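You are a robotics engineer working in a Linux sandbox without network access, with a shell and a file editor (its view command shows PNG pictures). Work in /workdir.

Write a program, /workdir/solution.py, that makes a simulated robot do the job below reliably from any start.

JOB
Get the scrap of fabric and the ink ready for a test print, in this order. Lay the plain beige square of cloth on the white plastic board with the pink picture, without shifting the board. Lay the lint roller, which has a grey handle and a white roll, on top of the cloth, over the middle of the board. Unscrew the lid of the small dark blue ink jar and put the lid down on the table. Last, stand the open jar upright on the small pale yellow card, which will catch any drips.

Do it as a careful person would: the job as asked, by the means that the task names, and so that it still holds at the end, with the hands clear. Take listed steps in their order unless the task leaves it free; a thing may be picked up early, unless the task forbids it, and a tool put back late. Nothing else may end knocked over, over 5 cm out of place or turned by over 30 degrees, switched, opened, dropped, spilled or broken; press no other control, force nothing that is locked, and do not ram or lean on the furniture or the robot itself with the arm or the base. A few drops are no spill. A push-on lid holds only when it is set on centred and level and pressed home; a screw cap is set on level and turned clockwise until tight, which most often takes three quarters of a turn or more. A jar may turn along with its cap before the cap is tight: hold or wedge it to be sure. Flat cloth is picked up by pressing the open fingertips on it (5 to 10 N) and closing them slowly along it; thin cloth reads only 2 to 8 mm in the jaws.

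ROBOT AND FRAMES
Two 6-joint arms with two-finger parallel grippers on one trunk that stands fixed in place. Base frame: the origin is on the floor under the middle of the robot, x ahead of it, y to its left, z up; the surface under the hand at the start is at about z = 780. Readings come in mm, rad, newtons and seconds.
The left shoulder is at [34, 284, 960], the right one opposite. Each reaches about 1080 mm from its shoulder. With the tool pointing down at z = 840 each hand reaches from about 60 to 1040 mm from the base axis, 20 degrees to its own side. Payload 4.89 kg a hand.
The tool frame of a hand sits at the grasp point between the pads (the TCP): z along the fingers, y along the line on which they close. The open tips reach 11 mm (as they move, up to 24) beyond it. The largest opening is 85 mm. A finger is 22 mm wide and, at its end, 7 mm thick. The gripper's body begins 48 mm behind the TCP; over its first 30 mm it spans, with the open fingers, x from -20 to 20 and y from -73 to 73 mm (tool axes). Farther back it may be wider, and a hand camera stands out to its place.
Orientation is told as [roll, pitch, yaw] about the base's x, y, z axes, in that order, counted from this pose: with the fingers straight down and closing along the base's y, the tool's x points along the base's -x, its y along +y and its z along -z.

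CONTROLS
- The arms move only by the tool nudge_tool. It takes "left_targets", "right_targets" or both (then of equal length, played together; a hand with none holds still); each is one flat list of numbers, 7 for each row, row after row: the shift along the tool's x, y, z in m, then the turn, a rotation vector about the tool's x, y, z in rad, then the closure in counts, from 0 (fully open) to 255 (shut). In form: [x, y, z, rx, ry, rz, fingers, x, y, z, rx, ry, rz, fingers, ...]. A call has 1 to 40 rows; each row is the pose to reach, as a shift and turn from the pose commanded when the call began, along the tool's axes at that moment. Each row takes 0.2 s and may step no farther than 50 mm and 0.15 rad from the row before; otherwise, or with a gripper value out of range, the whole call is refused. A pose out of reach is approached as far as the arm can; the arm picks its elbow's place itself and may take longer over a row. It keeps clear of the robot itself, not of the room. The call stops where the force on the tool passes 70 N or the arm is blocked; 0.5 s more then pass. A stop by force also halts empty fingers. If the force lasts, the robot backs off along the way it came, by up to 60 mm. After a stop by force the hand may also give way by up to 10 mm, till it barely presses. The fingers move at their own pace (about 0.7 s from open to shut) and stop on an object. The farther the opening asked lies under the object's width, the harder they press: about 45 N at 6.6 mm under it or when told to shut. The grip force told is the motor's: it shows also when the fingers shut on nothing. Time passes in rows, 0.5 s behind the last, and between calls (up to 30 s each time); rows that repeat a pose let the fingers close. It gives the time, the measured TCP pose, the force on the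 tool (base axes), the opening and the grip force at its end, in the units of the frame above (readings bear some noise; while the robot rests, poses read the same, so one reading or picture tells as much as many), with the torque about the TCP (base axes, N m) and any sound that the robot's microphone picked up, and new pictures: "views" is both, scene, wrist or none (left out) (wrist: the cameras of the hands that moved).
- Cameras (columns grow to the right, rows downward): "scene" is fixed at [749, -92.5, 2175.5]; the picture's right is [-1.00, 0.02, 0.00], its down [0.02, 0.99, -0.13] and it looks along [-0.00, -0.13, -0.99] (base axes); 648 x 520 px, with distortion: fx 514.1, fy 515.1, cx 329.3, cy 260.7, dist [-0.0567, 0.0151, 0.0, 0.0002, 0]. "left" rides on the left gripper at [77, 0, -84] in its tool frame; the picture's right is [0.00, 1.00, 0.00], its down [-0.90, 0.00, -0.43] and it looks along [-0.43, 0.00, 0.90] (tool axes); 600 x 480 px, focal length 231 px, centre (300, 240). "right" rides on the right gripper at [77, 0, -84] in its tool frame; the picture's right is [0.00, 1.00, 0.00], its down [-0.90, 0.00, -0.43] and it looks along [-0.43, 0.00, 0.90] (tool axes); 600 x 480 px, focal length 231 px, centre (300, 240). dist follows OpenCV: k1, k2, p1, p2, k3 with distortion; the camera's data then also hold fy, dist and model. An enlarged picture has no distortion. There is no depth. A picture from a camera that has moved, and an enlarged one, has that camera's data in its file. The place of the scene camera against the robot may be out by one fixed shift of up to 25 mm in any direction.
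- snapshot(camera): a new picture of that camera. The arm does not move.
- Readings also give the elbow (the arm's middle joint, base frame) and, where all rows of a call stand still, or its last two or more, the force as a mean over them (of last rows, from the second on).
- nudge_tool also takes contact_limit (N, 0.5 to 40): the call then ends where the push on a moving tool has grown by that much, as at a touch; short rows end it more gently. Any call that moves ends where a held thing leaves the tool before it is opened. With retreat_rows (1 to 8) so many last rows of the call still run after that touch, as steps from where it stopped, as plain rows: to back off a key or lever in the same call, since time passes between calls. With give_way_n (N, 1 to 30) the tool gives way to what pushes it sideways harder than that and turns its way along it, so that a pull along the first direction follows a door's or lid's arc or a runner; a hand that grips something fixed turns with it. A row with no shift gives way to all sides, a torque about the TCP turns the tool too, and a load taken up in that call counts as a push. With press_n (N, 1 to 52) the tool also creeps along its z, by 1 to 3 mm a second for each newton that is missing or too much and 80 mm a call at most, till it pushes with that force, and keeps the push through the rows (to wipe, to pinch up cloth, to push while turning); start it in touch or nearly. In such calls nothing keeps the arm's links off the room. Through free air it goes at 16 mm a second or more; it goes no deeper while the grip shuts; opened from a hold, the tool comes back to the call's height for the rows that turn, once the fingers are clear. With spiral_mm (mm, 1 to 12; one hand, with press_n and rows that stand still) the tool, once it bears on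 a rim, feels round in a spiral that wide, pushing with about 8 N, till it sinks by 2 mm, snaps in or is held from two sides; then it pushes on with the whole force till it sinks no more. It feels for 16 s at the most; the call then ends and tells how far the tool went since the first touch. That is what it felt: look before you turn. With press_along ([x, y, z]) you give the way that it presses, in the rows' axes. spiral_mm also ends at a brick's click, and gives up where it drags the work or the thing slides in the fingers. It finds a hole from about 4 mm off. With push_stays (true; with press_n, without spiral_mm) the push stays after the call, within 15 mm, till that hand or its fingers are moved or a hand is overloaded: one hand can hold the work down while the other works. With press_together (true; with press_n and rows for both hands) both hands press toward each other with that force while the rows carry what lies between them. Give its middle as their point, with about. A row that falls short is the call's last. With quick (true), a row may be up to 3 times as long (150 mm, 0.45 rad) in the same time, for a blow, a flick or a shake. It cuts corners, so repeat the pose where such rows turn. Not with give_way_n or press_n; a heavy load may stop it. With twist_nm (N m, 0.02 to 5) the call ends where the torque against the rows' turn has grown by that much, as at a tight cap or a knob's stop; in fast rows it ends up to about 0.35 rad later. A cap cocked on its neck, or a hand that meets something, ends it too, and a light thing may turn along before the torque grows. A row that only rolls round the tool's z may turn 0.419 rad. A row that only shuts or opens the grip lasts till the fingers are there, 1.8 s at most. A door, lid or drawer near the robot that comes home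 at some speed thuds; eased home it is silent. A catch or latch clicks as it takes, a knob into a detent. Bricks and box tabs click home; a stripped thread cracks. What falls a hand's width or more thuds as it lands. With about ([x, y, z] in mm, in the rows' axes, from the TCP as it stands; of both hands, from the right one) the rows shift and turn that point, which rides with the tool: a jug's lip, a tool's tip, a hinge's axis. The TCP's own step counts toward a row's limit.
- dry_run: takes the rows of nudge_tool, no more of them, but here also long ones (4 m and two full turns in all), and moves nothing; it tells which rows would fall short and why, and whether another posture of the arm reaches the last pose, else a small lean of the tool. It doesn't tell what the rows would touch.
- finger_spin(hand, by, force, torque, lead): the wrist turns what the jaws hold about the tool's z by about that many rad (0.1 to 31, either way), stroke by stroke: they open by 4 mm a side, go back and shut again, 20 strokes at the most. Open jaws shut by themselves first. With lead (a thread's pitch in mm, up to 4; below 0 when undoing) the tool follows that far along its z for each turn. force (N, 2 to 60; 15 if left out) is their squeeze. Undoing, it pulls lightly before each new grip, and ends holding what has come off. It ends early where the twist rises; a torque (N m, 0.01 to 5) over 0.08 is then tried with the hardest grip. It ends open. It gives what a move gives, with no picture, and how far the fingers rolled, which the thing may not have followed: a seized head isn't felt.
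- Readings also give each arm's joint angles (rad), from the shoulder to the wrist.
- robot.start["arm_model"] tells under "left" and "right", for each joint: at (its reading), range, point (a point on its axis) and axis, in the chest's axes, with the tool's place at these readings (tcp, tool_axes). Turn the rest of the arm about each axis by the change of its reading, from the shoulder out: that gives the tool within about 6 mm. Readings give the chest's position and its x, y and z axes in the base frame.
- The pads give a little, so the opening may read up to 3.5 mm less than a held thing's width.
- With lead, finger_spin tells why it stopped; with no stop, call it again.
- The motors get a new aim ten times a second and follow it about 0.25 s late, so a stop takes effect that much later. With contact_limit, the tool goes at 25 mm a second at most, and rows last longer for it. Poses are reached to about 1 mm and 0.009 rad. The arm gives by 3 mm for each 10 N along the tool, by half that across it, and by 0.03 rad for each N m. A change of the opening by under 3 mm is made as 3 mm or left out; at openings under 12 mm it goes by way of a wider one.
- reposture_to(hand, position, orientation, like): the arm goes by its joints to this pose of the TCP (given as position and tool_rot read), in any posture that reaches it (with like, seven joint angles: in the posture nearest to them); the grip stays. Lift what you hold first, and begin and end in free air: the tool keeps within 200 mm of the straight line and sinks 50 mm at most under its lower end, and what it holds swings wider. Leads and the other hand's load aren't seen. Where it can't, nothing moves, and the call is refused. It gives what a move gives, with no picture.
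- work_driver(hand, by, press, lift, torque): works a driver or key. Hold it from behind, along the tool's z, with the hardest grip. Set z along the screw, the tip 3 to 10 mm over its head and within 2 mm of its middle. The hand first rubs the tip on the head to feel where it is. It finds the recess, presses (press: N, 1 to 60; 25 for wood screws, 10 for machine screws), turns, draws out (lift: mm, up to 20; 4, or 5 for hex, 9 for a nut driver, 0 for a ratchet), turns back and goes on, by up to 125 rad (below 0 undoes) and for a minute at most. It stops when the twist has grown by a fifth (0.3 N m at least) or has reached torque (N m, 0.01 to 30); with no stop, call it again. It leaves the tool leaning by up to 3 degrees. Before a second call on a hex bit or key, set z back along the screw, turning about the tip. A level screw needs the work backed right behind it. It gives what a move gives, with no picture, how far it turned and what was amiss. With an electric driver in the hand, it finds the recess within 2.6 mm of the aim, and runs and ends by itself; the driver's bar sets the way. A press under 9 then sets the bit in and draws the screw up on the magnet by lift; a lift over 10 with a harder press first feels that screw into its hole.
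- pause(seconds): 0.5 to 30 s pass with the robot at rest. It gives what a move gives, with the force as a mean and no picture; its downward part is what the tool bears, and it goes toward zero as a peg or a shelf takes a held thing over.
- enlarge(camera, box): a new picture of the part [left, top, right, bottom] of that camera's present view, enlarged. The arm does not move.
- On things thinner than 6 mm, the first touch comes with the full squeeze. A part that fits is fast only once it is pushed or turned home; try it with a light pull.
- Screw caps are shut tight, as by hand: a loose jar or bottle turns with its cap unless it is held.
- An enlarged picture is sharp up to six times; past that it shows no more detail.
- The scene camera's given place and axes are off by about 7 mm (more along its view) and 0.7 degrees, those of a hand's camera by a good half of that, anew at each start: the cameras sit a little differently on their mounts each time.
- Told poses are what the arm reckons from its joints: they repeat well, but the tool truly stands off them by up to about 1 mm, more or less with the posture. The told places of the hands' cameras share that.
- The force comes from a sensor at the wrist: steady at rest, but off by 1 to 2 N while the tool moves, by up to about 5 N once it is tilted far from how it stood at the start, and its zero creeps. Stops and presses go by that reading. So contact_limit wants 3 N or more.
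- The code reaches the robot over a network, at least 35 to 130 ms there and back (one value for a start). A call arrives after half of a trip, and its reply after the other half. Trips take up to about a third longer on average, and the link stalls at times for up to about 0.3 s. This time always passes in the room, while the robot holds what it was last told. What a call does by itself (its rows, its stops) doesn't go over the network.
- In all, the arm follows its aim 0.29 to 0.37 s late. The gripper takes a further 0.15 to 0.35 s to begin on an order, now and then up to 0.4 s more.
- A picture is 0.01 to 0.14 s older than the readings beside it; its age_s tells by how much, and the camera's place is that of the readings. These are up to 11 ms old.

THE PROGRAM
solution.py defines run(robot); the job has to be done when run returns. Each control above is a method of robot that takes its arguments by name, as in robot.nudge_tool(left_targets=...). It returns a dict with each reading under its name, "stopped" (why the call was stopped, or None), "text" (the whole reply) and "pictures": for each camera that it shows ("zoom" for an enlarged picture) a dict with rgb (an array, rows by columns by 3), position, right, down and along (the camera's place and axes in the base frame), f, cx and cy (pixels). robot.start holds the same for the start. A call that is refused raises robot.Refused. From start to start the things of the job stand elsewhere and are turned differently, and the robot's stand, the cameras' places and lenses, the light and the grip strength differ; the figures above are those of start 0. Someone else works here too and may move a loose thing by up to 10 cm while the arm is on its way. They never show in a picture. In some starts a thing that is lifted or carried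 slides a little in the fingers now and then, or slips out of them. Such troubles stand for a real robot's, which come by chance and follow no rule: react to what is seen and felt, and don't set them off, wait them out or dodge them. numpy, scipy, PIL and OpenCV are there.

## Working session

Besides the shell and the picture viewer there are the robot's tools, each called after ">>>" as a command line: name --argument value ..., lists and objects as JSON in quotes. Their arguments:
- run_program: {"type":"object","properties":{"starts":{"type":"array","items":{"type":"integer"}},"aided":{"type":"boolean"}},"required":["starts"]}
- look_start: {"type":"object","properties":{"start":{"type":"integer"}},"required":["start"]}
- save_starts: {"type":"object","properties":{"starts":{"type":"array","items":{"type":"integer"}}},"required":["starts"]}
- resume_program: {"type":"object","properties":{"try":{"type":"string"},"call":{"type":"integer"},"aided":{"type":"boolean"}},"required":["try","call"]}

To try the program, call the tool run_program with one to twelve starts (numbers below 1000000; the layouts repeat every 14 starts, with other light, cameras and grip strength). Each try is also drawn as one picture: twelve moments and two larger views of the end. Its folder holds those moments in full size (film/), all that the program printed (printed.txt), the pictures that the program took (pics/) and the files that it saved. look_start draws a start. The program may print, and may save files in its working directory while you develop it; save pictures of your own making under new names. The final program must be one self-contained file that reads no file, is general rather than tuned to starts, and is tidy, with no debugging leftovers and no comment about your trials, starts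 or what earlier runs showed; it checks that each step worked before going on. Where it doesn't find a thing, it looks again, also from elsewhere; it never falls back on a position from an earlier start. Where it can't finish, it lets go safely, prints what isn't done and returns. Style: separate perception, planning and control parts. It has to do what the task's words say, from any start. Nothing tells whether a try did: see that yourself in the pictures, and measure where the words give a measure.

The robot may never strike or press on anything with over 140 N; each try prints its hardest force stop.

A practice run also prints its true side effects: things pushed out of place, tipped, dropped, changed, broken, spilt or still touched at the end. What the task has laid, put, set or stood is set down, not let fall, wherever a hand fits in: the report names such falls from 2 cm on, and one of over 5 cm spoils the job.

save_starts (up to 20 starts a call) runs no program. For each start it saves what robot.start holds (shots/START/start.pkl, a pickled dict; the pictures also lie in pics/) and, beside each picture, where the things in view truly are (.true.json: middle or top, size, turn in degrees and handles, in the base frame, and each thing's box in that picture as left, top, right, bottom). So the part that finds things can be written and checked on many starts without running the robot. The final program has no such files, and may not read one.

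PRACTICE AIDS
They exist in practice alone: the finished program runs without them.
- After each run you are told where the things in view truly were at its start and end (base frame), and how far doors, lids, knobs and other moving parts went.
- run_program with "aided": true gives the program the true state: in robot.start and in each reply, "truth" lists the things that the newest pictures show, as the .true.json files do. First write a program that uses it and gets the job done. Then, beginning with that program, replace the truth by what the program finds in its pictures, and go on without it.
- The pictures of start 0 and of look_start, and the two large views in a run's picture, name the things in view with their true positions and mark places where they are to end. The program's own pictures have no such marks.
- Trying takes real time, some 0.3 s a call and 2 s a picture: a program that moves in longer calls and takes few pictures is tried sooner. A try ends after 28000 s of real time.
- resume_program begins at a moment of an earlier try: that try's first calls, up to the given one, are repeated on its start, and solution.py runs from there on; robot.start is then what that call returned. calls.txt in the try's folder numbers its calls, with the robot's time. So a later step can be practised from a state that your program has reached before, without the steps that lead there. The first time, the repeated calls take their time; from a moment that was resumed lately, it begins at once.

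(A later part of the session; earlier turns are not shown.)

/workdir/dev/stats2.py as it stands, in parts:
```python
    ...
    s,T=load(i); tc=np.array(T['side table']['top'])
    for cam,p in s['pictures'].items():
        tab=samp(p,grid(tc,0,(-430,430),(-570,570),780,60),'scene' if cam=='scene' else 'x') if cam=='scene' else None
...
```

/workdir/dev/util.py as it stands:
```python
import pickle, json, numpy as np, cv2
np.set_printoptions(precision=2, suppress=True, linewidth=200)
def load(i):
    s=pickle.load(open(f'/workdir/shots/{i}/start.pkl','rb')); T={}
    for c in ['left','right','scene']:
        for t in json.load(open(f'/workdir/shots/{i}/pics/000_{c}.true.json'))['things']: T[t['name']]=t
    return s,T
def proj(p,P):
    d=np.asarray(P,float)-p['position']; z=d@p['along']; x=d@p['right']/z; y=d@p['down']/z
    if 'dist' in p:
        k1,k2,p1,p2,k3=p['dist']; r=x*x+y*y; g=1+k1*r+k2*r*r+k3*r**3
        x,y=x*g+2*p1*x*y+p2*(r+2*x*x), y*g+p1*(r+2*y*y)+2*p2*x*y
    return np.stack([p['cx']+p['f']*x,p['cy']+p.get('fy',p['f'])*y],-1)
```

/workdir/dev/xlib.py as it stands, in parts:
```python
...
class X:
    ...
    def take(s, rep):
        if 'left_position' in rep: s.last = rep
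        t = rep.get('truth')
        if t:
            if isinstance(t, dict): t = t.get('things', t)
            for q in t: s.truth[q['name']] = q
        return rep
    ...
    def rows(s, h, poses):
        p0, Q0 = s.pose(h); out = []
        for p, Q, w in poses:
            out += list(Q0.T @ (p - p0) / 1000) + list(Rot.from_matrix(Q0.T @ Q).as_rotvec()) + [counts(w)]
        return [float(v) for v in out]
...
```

```bash
cd /workdir/dev; cat > p0_head.py <<'EOF'
"""Get the cloth, the lint roller and the ink jar ready for a test print.

Parts: geometry, perception, planning, control and the job itself.
Lengths are in mm, angles in rad, and places are in the robot's base frame.
"""
from dataclasses import dataclass, replace
from itertools import product

import cv2
import numpy as np
from scipy.spatial.transform import Rotation

HANDS = ("left", "right")
UP = np.array([0.0, 0.0, 1.0])
DEG = np.pi / 180

TABLE_Z = 780.0
CLOTH_SIDE = 303.0
BOARD_SIZE, BOARD_THICKNESS = (408.0, 287.0), 2.0
CARD_SIZE = (150.0, 105.0)
ROLLER_LENGTH, ROLL_LENGTH, ROLL_RADIUS = 217.0, 104.0, 25.5
JAR_RADIUS, JAR_SHOULDER, JAR_HEIGHT = 31.0, 58.0, 81.0
LID_RADIUS, LID_HEIGHT = 26.3, 14.0


# ---------------------------------------------------------------- geometry

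@dataclass(frozen=True)
class Pose:
    """A tool pose: the TCP, and the tool's axes as the columns of a matrix."""
    point: np.ndarray
    axes: np.ndarray

    def shifted(self, offset):
        return Pose(self.point + offset, self.axes)

    def at_height(self, z):
        return Pose(above(self.point, z), self.axes)


def above(point, z):
    return np.array([point[0], point[1], z])


def heading(angle):
    return np.array([np.cos(angle), np.sin(angle), 0.0])


def bearing(vector):
    return np.arctan2(vector[1], vector[0])


def flat_distance(a, b):
    return np.hypot(a[0] - b[0], a[1] - b[1])


def wrap(angle, period=2 * np.pi):
    return (angle + period / 2) % period - period / 2


def turn(vector):
    return Rotation.from_rotvec(vector).as_matrix()


def pointing_down(yaw, lean=0.0, side_lean=0.0):
    """Tool axes with the fingers down, leaning toward `yaw` and to the left of it."""
    return turn(UP * yaw) @ turn([side_lean, 0, 0]) @ turn([0, -lean, 0]) @ np.diag([-1.0, 1.0, -1.0])


def tool_pose(reply, hand):
    rotation = Rotation.from_euler("xyz", reply[f"{hand}_tool_rot"]).as_matrix()
    return Pose(np.array(reply[f"{hand}_position"], float), rotation @ pointing_down(0))


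class ArmModel:
    """Where the links of one arm are, and which tool poses it can take."""
    STRETCH_MARGIN = 14.0
    ROLL_MARGIN = 8 * DEG

    def __init__(self, start, hand):
        model = start["arm_model"][hand]
        self.hand = hand
        self.at = np.array(model["at"])
        self.points = np.array(model["point"]) @ np.array(start["chest axes"]) + start["chest position"]
        self.axes = np.array(model["axis"]) @ np.array(start["chest axes"])
        self.base = self.points[0]
        tcp = np.array(model["tcp"]) @ np.array(start["chest axes"]) + start["chest position"]
        across = self.axes[1]
        in_plane = self.points - np.outer((self.points - self.base) @ across, across)
        self.offset = (self.points[5] - self.base) @ across
        self.length = np.linalg.norm(in_plane[3] - self.base) + np.linalg.norm(in_plane[4] - in_plane[3])
        self.wrist_link = np.linalg.norm(in_plane[5] - in_plane[4])
        self.tool_length = np.linalg.norm(tcp - self.points[5]) ** 2
        self.tool_length = np.sqrt(self.tool_length - self.wrist_link ** 2)
        self.roll_limit = model["range"][6][1]

    def joints(self, reply):
        """The joints' places, from the base to the flange."""
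        changes = np.array(reply[f"{self.hand}_joint angles"]) - self.at
        points = self.points.copy()
        for k in reversed(range(len(points))):
            points[k:] = (points[k:] - points[k]) @ turn(self.axes[k] * changes[k]).T + points[k]
        return points

    def posture(self, pose):
        """How far the arm stretches for this pose, and the last joint's angle."""
        along = pose.axes[:, 2]
        wrist = pose.point - self.tool_length * along - self.base
        swing = bearing(wrist) - np.arcsin(np.clip(self.offset / np.hypot(*wrist[:2]), -1, 1))
        across = heading(swing + np.pi / 2)
        link = np.cross(along, across)
        link /= np.linalg.norm(link)
        stretch = np.linalg.norm(wrist - self.wrist_link * link - self.offset * across)
        return stretch, np.arctan2(pose.axes[:, 1] @ link, -pose.axes[:, 0] @ link)

    def reaches(self, *poses):
        return all(stretch < self.length - self.STRETCH_MARGIN and abs(roll) < self.roll_limit - self.ROLL_MARGIN
                   for stretch, roll in map(self.posture, poses))

EOF
cat > p1_perception.py <<'EOF'

# -------------------------------------------------------------- perception

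WORK_AREA = (250.0, -780.0, 1330.0, 600.0)


@dataclass(frozen=True)
class Thing:
    """Something found on the table; `fit` is 1 where the pictures match it wholly."""
    centre: np.ndarray
    yaw: float = 0.0
    fit: float = 0.0
    seen: float = 0.0


def ramp(value, zero, one):
    return np.clip((value - zero) / (one - zero), 0, 1)


class Picture:
    """A camera picture, with the parts that the robot hides and the colour of the table in it."""

    def __init__(self, camera, reply, models):
        self.camera = camera
        self.data = reply["pictures"][camera]
        self.position = np.asarray(self.data["position"], float)
        self.rgb = cv2.GaussianBlur(np.asarray(self.data["rgb"], np.float32), (0, 0), 0.7)
        self.clear = np.ones(self.rgb.shape[:2], np.uint8)
        for hand in HANDS:
            pose = tool_pose(reply, hand)
            if hand == camera:
                self._hide_own_gripper(pose, reply[f"{hand}_width"])
            else:
                self._hide_arm(pose, models[hand].joints(reply))
        self.table_colour = self._table_colour()

    def project(self, points):
        """Pixel places of points, and their depths."""
        data = self.data
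        rays = np.asarray(points, float) - self.position
        depth = rays @ data["along"]
        x, y = (rays @ data[axis] / np.maximum(depth, 1.0) for axis in ("right", "down"))
        k1, k2, p1, p2, k3 = data.get("dist", np.zeros(5))
        r2 = np.minimum(x * x + y * y, 4.0)
        gain = 1 + r2 * (k1 + r2 * (k2 + r2 * k3))
        x, y = (x * gain + 2 * p1 * x * y + p2 * (r2 + 2 * x * x), y * gain + 2 * p2 * x * y + p1 * (r2 + 2 * y * y))
        pixels = np.stack([data["cx"] + data["f"] * x, data["cy"] + data.get("fy", data["f"]) * y], -1)
        return np.clip(pixels - 0.5, -1e4, 1e4), depth

    def sample(self, points):
        """Colours at a grid of points, and how well each is seen (0 where it is not)."""
        pixels, depth = self.project(points)
        pixels = pixels.astype(np.float32)
        colours = cv2.remap(self.rgb, pixels, None, cv2.INTER_LINEAR, borderMode=cv2.BORDER_REPLICATE)
        clear = cv2.remap(self.clear, pixels, None, cv2.INTER_NEAREST) * (depth > 1)
        rays = self.position - points
        distance = np.linalg.norm(rays, axis=-1)
        steepness = rays[..., 2] / distance
        return colours, (clear * (steepness > 0.35) * steepness * self.data["f"] / distance).astype(np.float32)

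    def _hide_arm(self, pose, joints):
        along, out = pose.axes[:, 2], pose.axes[:, 1]
        wrist = joints[-1] - 100 * along
        chain = [joints[0], joints[1], joints[3], joints[4], joints[5], wrist, joints[-1]]
        links = [(a, b, 80.0) for a, b in zip(chain[:-2], chain[1:-1])]
        links += [(wrist, pose.point - 80 * along, 55.0), (joints[-1], pose.point + pose.axes @ [85, 0, -84], 35.0)]
        links += [(pose.point - 70 * along + 40 * side * out, pose.point + 10 * along + 35 * side * out, 38.0)
                  for side in (-1, 1)]
        for start, end, radius in links:
            pixels, depths = self.project(np.linspace(start, end, 14))
            for pixel, depth in zip(pixels, depths):
                if depth > radius:
                    slant = 1 + np.sum((pixel - [self.data["cx"], self.data["cy"]]) ** 2) / self.data["f"] ** 2
                    size = self.data["f"] * (radius + 12) / depth * np.sqrt(min(slant, 3.0))
                    cv2.circle(self.clear, tuple(int(v) for v in pixel), int(size), 0, -1)

    def _hide_own_gripper(self, pose, opening):
        half = opening / 2
        blocks = [((half - 3, half + 13), (-22, 27), 14), ((half - 14, half + 34), (-50, -8), 22),
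                  ((0, 78), (-80, -44), 24)]
        for (ys, zs, thickness), side in product(blocks, (-1, 1)):
            corners = np.array([(x, side * y, z) for x, y, z in product((-thickness, thickness), ys, zs)])
            pixels, _ = self.project(pose.point + corners @ pose.axes.T)
            cv2.fillConvexPoly(self.clear, cv2.convexHull(pixels.astype(np.int32)), 0)

    def _table_colour(self):
        """The bare table is the mottled part of the picture."""
        colours, quality = self.sample(grid(WORK_AREA, 4.0, TABLE_Z))
        level = np.log(colours.mean(-1) + 10)
        detail = np.abs(level - cv2.medianBlur(level, 5))
        mottle = ramp(cv2.medianBlur(detail, 5), 0.008, 0.025) * (quality > 0)
        table = colours[mottle > 0.5] if np.sum(mottle > 0.5) > 50 else self.rgb.reshape(-1, 3)
        return np.maximum(np.median(table, axis=0), 1.0)


def grid(area, cell, z):
    """Points of a level grid; x runs along its columns and y down its rows."""
    x, y = np.meshgrid(np.arange(area[0], area[2], cell), np.arange(area[1], area[3], cell))
    return np.stack([x, y, np.full_like(x, z)], -1)


def surroundings(centre, radius):
    return centre[0] - radius, centre[1] - radius, centre[0] + radius, centre[1] + radius


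def colour_classes(colours, table_colour):
    """How much each colour belongs to each class, judged against the table's colour."""
    red, green, blue = np.moveaxis(np.log((colours + 4) / (table_colour + 4)), -1, 0)
    yellowness, redness, level = green - blue, red - green, np.exp(green)
    glare = ramp(colours[..., 1], 244, 253)
    bright = np.maximum(ramp(level, 1.3, 1.6), glare)
    neutral = ramp(yellowness, -0.055, -0.105)
    washed_out = ramp(colours[..., 2], 225, 245) * glare
    pink = ramp(redness, 0.03, 0.12) * ramp(np.exp(red), 1.4, 1.7) * ramp(yellowness, 0.0, -0.1)
    magenta = ramp(redness, 0.6, 0.9)
    white = np.maximum(ramp(level, 1.5, 1.9), glare) * neutral
    ink = ramp(-yellowness, 0.35, 0.55) * ramp(redness, 0.0, -0.15)
    return {
        "beige": bright * (1 - neutral) * ramp(redness, 0.12, 0.06) * ramp(yellowness, 0.25, 0.15),
        "yellow": np.maximum(ramp(level, 1.6, 2.0), glare) * np.maximum(ramp(yellowness, -0.06, 0.0), 0.7 * washed_out),
        "board": np.maximum(white, pink) * (1 - magenta),
        "white": white * (1 - pink),
        "grey": ramp(yellowness, -0.06, -0.12) * ramp(level, 0.8, 1.0) * ramp(level, 2.3, 2.0) * (1 - pink),
        "dark": np.maximum(ink, ramp(yellowness, -0.05, -0.11) * ramp(level, 1.15, 0.95)),
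        "ink": ink,
        "bright": bright,
    }


class TopView:
    """Pictures merged into maps of the colour classes on a level plane."""

    def __init__(self, pictures, area, cell, height=0.0):
        self.cell = cell
        self.points = grid(area, cell, TABLE_Z + height)
        samples = [(picture, *picture.sample(self.points)) for picture in pictures]
        total = sum(quality ** 4 for _, _, quality in samples)
        self.known = (total > 0).astype(np.float32)
        self.maps = {}
        for picture, colours, quality in samples:
            share = quality ** 4 / np.maximum(total, 1e-20)
            for name, value in colour_classes(colours, picture.table_colour).items():
                self.maps[name] = self.maps.get(name, 0) + (share * value).astype(np.float32)


@dataclass(frozen=True)
class Shape:
    """What a thing looks like from above.

    Each part is (colour class, outline in the thing's own frame, width of a rim free of that class).
    """
    parts: tuple
    period: float = 0.0
    height: float = 0.0
    covered_by: str = ""

    @property
    def radius(self):
        return max(np.linalg.norm(outline, axis=1).max() + rim for _, outline, rim in self.parts)

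    def stencils(self, yaw, cell):
        half = int(np.ceil(self.radius / cell))
        for name, outline, rim in self.parts:
            corners = np.round((outline @ turn(UP * yaw)[:2, :2].T / cell + half) * 16).astype(np.int32)
            inside = cv2.fillPoly(np.zeros((2 * half + 1,) * 2, np.uint8), [corners], 255, cv2.LINE_AA, 4)
            around = cv2.polylines(inside.copy(), [corners], True, 255, max(1, int(2 * rim / cell)), cv2.LINE_AA, 4)
            yield name, inside.astype(np.float32) / 255, (around.astype(np.float32) - inside) / 255


def rectangle(length, width, shift=0.0):
    return np.array([[-1, -1], [1, -1], [1, 1], [-1, 1]]) * [length / 2, width / 2] + [shift, 0]


def circle(radius):
    return radius * np.array([heading(a)[:2] for a in np.arange(0, 360, 15) * DEG])


def match(view, shape, yaws, centre=None, reach=np.inf):
    """The best place and turn of a shape in a top view, within `reach` of `centre`."""
    votes = {name: (2 * view.maps[name] - 1) * view.known for name, _, _ in shape.parts}
    if shape.covered_by:
        votes = {name: vote + view.maps[shape.covered_by] for name, vote in votes.items()}
    outside = 0.0 if centre is None else np.linalg.norm(view.points[..., :2] - centre[:2], axis=-1) > reach
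    best = None
    for yaw in yaws:
        stencils = list(shape.stencils(yaw, view.cell))
        area = sum(inside.sum() for _, inside, _ in stencils)
        score = sum(correlate(votes[name], inside) - correlate(view.maps[name], rim) for name, inside, rim in stencils)
        score = score / area - 10.0 * outside
        cell = np.unravel_index(np.argmax(score), score.shape)
        if best is None or score[cell] > best[0]:
            best = score[cell], cell, yaw, sum(inside for _, inside, _ in stencils)
    score, cell, yaw, footprint = best
    seen = correlate(view.known, footprint)[cell] / footprint.sum()
    return Thing(above(view.points[cell], 0.0), yaw, float(score / max(seen, 1e-3)), float(seen))


def correlate(image, kernel):
    return cv2.filter2D(image, -1, kernel, borderType=cv2.BORDER_CONSTANT)


def fit_shape(pictures, shape, near=None, reach=150.0):
    """Search for a shape coarsely, round `near` or everywhere, then refine the find."""
    cell = float(np.clip(shape.radius / 35, 2.0, 6.0))
    area = WORK_AREA if near is None else surroundings(near, reach + shape.radius)
    yaws = np.arange(0, shape.period, 5 * DEG) if shape.period else [0.0]
    rough = match(TopView(pictures, area, cell, shape.height), shape, yaws, near, reach)
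    view = TopView(pictures, surroundings(rough.centre, shape.radius + 3 * cell), cell / 3, shape.height)
    yaws = rough.yaw + np.arange(-4, 4.1, 0.8) * DEG if shape.period else [0.0]
    return match(view, shape, yaws, rough.centre, 3 * cell)


CLOTH = Shape((("beige", rectangle(CLOTH_SIDE, CLOTH_SIDE), 15.0),), np.pi / 2, 1.0)
BOARD = Shape((("board", rectangle(*BOARD_SIZE), 15.0),), np.pi, BOARD_THICKNESS)
COVERED_BOARD = replace(BOARD, covered_by="beige")
CARD = Shape((("yellow", rectangle(*CARD_SIZE), 15.0),), np.pi, 1.0)
ROLLER = Shape((("white", rectangle(ROLL_LENGTH, 2 * ROLL_RADIUS, 53.0), 10.0),
                ("grey", rectangle(100.0, 24.0, -56.0), 6.0)), 2 * np.pi, ROLL_RADIUS)
LID = Shape((("dark", circle(LID_RADIUS + 1), 10.0),), 0.0, LID_HEIGHT / 2)


def jar_shape(picture, centre):
    """The outline of a jar standing at `centre` as this picture shows it, on the plane at half its height."""
    middle = JAR_HEIGHT / 2
    eye = picture.position - above(centre, TABLE_Z)
    rings = [(0.0, JAR_RADIUS), (JAR_SHOULDER, JAR_RADIUS), (JAR_HEIGHT, LID_RADIUS)]
    points = np.vstack([eye[:2] + (circle(radius) - eye[:2]) * (eye[2] - middle) / (eye[2] - z) for z, radius in rings])
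    return Shape((("dark", cv2.convexHull(points.astype(np.float32))[:, 0], 10.0),), 0.0, middle)


def fit_jar(picture, near=None, reach=150.0):
    jar = fit_shape([picture], Shape((("dark", circle(JAR_RADIUS), 14.0),), 0.0, JAR_HEIGHT / 2), near, reach)
    for _ in range(2):
        jar = fit_shape([picture], jar_shape(picture, jar.centre), jar.centre, 30.0)
    return jar

EOF
cat > t_perc.py <<'EOF'
import sys, time
exec(open('/workdir/dev/p0_head.py').read()); exec(open('/workdir/dev/p1_perception.py').read())
from util import load
def pics(s):
    M={h:ArmModel(s,h) for h in HANDS}
    return {c:Picture(c,s,M) for c in s['pictures']}
def panel(p,height=0):
    v=TopView([p],WORK_AREA,3.,height); col,q=p.sample(v.points)
    a=(col/p.table_colour*90).clip(0,255)*(0.3+0.7*(q>0))[...,None]
    m=v.maps
    b=np.dstack([m['beige'],m['yellow'],m['board']])*255
    c=np.dstack([m['dark'],m['grey'],m['white']])*255
    return np.vstack([a,b,c]).astype(np.uint8)
if __name__=='__main__':
    cols=[]
    for a in sys.argv[1:]:
        i,c=a.split(':'); s,T=load(int(i)); p=pics(s)[c]; print(a,p.table_colour); cols.append(panel(p))
    M=ArmModel(s,'left'); print(M.offset,M.length,M.wrist_link,M.tool_length,M.posture(tool_pose(s,'left')),s['left_joint angles'])
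    cv2.imwrite('/workdir/tmp/m.png',np.hstack(cols)[...,::-1])
EOF
python3 t_perc.py 0:scene 8:scene 12:scene 0:right 5:left
```

```text
0:scene [111.33 101.71  85.34]
8:scene [113.78 105.71  86.72]
12:scene [105.11  98.29  80.79]
0:right [90.16 85.19 70.82]
5:left [101.75  95.14  81.05]
-133.99179999999998 816.907853447779 0.05900674673174363 261.8615789271193 (np.float64(615.4713411009716), np.float64(0.021267022919378622)) [-0.021, -0.075, 0.0, 1.731, 1.66, 1.571, -0.023]
```

View /workdir/tmp/m.png

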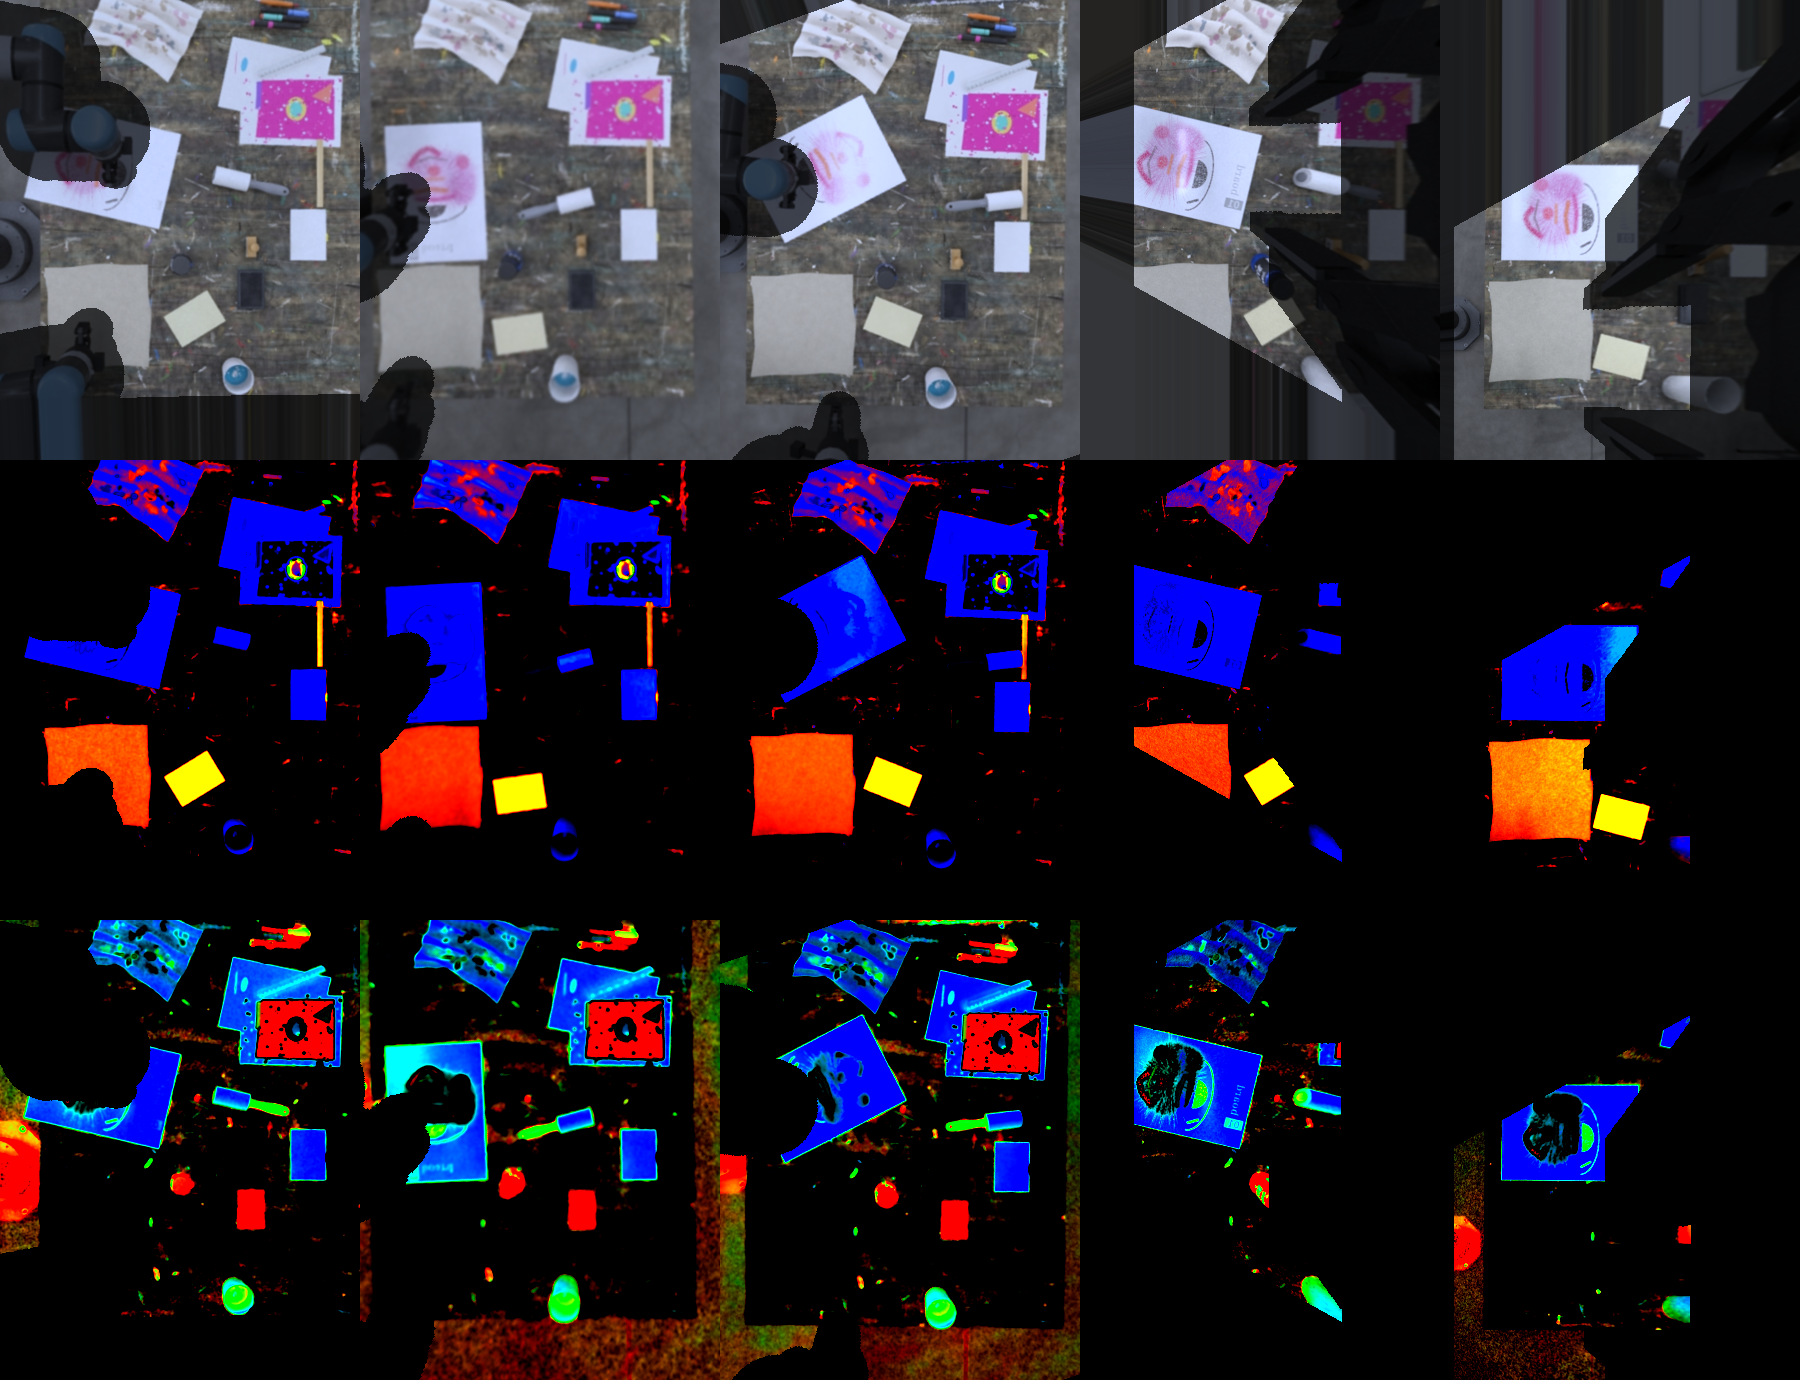

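```bash
cd /workdir/dev; python3 - <<'EOF'
s=open('p0_head.py').read()
old=s[s.index("        tcp = np.array(model"):s.index("        self.roll_limit")]
new='''        across = self.axes[1]
        in_plane = self.points - np.outer((self.points - self.base) @ across, across)
        self.offset = (self.points[5] - self.base) @ across
        self.length = np.linalg.norm(in_plane[3] - self.base) + np.linalg.norm(in_plane[4] - in_plane[3])
        to_tcp = np.subtract(model["tcp"], model["point"][5])
        self.wrist_link, self.tool_length = abs(to_tcp @ model["axis"][5]), abs(to_tcp @ model["axis"][6])
'''
open('p0_head.py','w').write(s.replace(old,new))
s=open('p1_perception.py').read()
s=s.replace('''"dark": np.maximum(ink, ramp(yellowness, -0.05, -0.11) * ramp(level, 1.15, 0.95)),''','''"dark": np.maximum(ink, ramp(yellowness, -0.05, -0.11) * ramp(level, 1.15, 0.95) * ramp(redness, 0.2, 0.1)),''')
open('p1_perception.py','w').write(s)
EOF
cat > t_eval.py <<'EOF'
from t_perc import *
res={}
def rec(k,i,f,t,yaw=None,per=None):
    e=f.centre[:2]-np.array(t['centre'][:2]); dy=0 if per is None else np.degrees(wrap(f.yaw-np.radians(yaw),per))
    res.setdefault(k,[]).append((i,*e,np.hypot(*e),dy,f.fit,f.seen))
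t0=time.time()
for i in range(60):
    s,T=load(i); P=pics(s); sc=P['scene']
    if 'calico square' in T:
        c=np.array(T['calico square']['corners']); T['calico square']['centre']=c.mean(0)
        rec('cloth',i,fit_shape([sc],CLOTH),T['calico square'],-1,np.pi/2)
        rec('cloth_w',i,fit_shape([P['left'],P['right']],CLOTH,c.mean(0)),T['calico square'],-1,np.pi/2)
    t=T['plastic board']; rec('board',i,fit_shape([sc],BOARD),t,t['yaw']+90,np.pi); rec('board_w',i,fit_shape([P['right']],BOARD,np.array(t['centre'])),t,t['yaw']+90,np.pi)
    t=T['swatch card']; rec('card',i,fit_shape([sc],CARD),t,t['yaw'],np.pi)
    t=T['lint roller']; rec('roller',i,fit_shape([sc],ROLLER),t,t['yaw'],2*np.pi)
    t=T['ink jar']; rec('jar',i,fit_jar(sc),t)
print((time.time()-t0)/60)
for k,v in res.items():
    v=np.array(v); print(k,'err pct50/90/max',np.percentile(v[:,3],[50,90,100]),'mean',np.median(v[:,1:3],0),'yaw',np.percentile(abs(v[:,4]),[50,100]),'fit',np.percentile(v[:,5],[0,10,50]),'seen',np.percentile(v[:,6],[0,50]))
    bad=v[v[:,3]>(12 if k.endswith('_w') else 55)]
    if len(bad): print(bad)
EOF
python3 t_eval.py
```

```text
4.66097811460495
cloth err pct50/90/max [15.66 28.15 40.78] mean [ 0.25 -1.5 ] yaw [1.4 2.4] fit [0.86 0.88 0.92] seen [0.33 0.82]
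cloth_w err pct50/90/max [ 7.51 10.68 14.3 ] mean [ 3.49 -4.51] yaw [1.4 2.2] fit [0.83 0.86 0.91] seen [0.51 1.  ]
[[ 11.     3.49 -12.51  12.99   0.2    0.93   0.82]
 [ 13.     9.49  -8.51  12.75  -2.2    0.91   1.  ]
 [ 43.     5.49 -12.51  13.66  -1.4    0.92   1.  ]
 [ 48.    11.49  -8.51  14.3   -1.4    0.93   1.  ]]
board err pct50/90/max [14.74 26.46 35.5 ] mean [-3.92 -1.92] yaw [0.4 1.6] fit [0.87 0.9  0.92] seen [0.1  0.75]
board_w err pct50/90/max [ 4.97  8.9  10.23] mean [-0.83 -0.83] yaw [0.4 1.6] fit [0.22 0.86 0.88] seen [0.52 0.93]
card err pct50/90/max [14.76 26.43 44.  ] mean [-2.3   3.61] yaw [0.6 2.2] fit [0.76 0.88 0.92] seen [0.44 1.  ]
roller err pct50/90/max [ 19.16  32.3  557.23] mean [-1.05 -3.14] yaw [  0.4 109.2] fit [0.67 0.73 0.78] seen [0.6 1. ]
[[  11.   -535.04 -155.66  557.23  106.8     0.67    0.67]
 [  49.   -134.52 -257.65  290.65  109.2     0.67    0.68]]
jar err pct50/90/max [ 13.85  28.35 594.12] mean [-1.21 -1.35] yaw [0. 0.] fit [0.41 0.74 0.79] seen [0.63 1.  ]
[[  21.   -479.77 -350.43  594.12    0.      0.57    0.8 ]
 [  23.   -533.02 -106.02  543.46    0.      0.71    0.87]
 [  55.   -439.8   -51.46  442.8     0.      0.41    0.87]]
```

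```bash
cd /workdir/dev; python3 t_perc.py 11:scene 49:scene 21:scene 23:scene 55:scene >/dev/null; python3 -c "
import cv2; a=cv2.imread('/workdir/tmp/m.png'); h=a.shape[0]//3; cv2.imwrite('/workdir/tmp/m.png',cv2.vconcat([a[:h],a[2*h:]]))
from t_perc import *
for i in (11,49,21,23,55):
    s,T=load(i); sc=pics(s)['scene']; print(i,sc.data['f'],fit_shape([sc],ROLLER,np.array(T['lint roller']['centre']),60),fit_jar(sc,np.array(T['ink jar']['centre']),60))
"
```

```text
11 467.1 Thing(centre=array([ 854.34, -173.91,    0.  ]), yaw=np.float64(5.979498017332573), fit=0.7885858605037651, seen=0.6372553706169128) Thing(centre=array([656.51,  12.84,   0.  ]), yaw=0.0, fit=0.7712136507034302, seen=1.0)
49 507.3 Thing(centre=array([1040.71, -281.04,    0.  ]), yaw=np.float64(3.0682888250060314), fit=0.7207300003707352, seen=0.5241237878799438) Thing(centre=array([745.11,  22.45,   0.  ]), yaw=0.0, fit=0.7961187958717346, seen=1.0)
21 381.2 Thing(centre=array([1006.98, -277.67,    0.  ]), yaw=np.float64(3.040363556974122), fit=0.8161793947219849, seen=1.0) Thing(centre=array([724.73,  29.4 ,   0.  ]), yaw=0.0, fit=0.783505916595459, seen=1.0)
23 448.8 Thing(centre=array([ 946.19, -301.41,    0.  ]), yaw=np.float64(6.2098814785958245), fit=0.8072512149810791, seen=1.0) Thing(centre=array([810.43, -15.91,   0.  ]), yaw=0.0, fit=0.8041332960128784, seen=1.0)
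55 371.8 Thing(centre=array([721.59, -57.67,   0.  ]), yaw=np.float64(0.49567350756638956), fit=0.7726764543459687, seen=0.9999999403953552) Thing(centre=array([800.27,  61.93,   0.  ]), yaw=0.0, fit=0.75363096551526, seen=1.0000001192092896)
```

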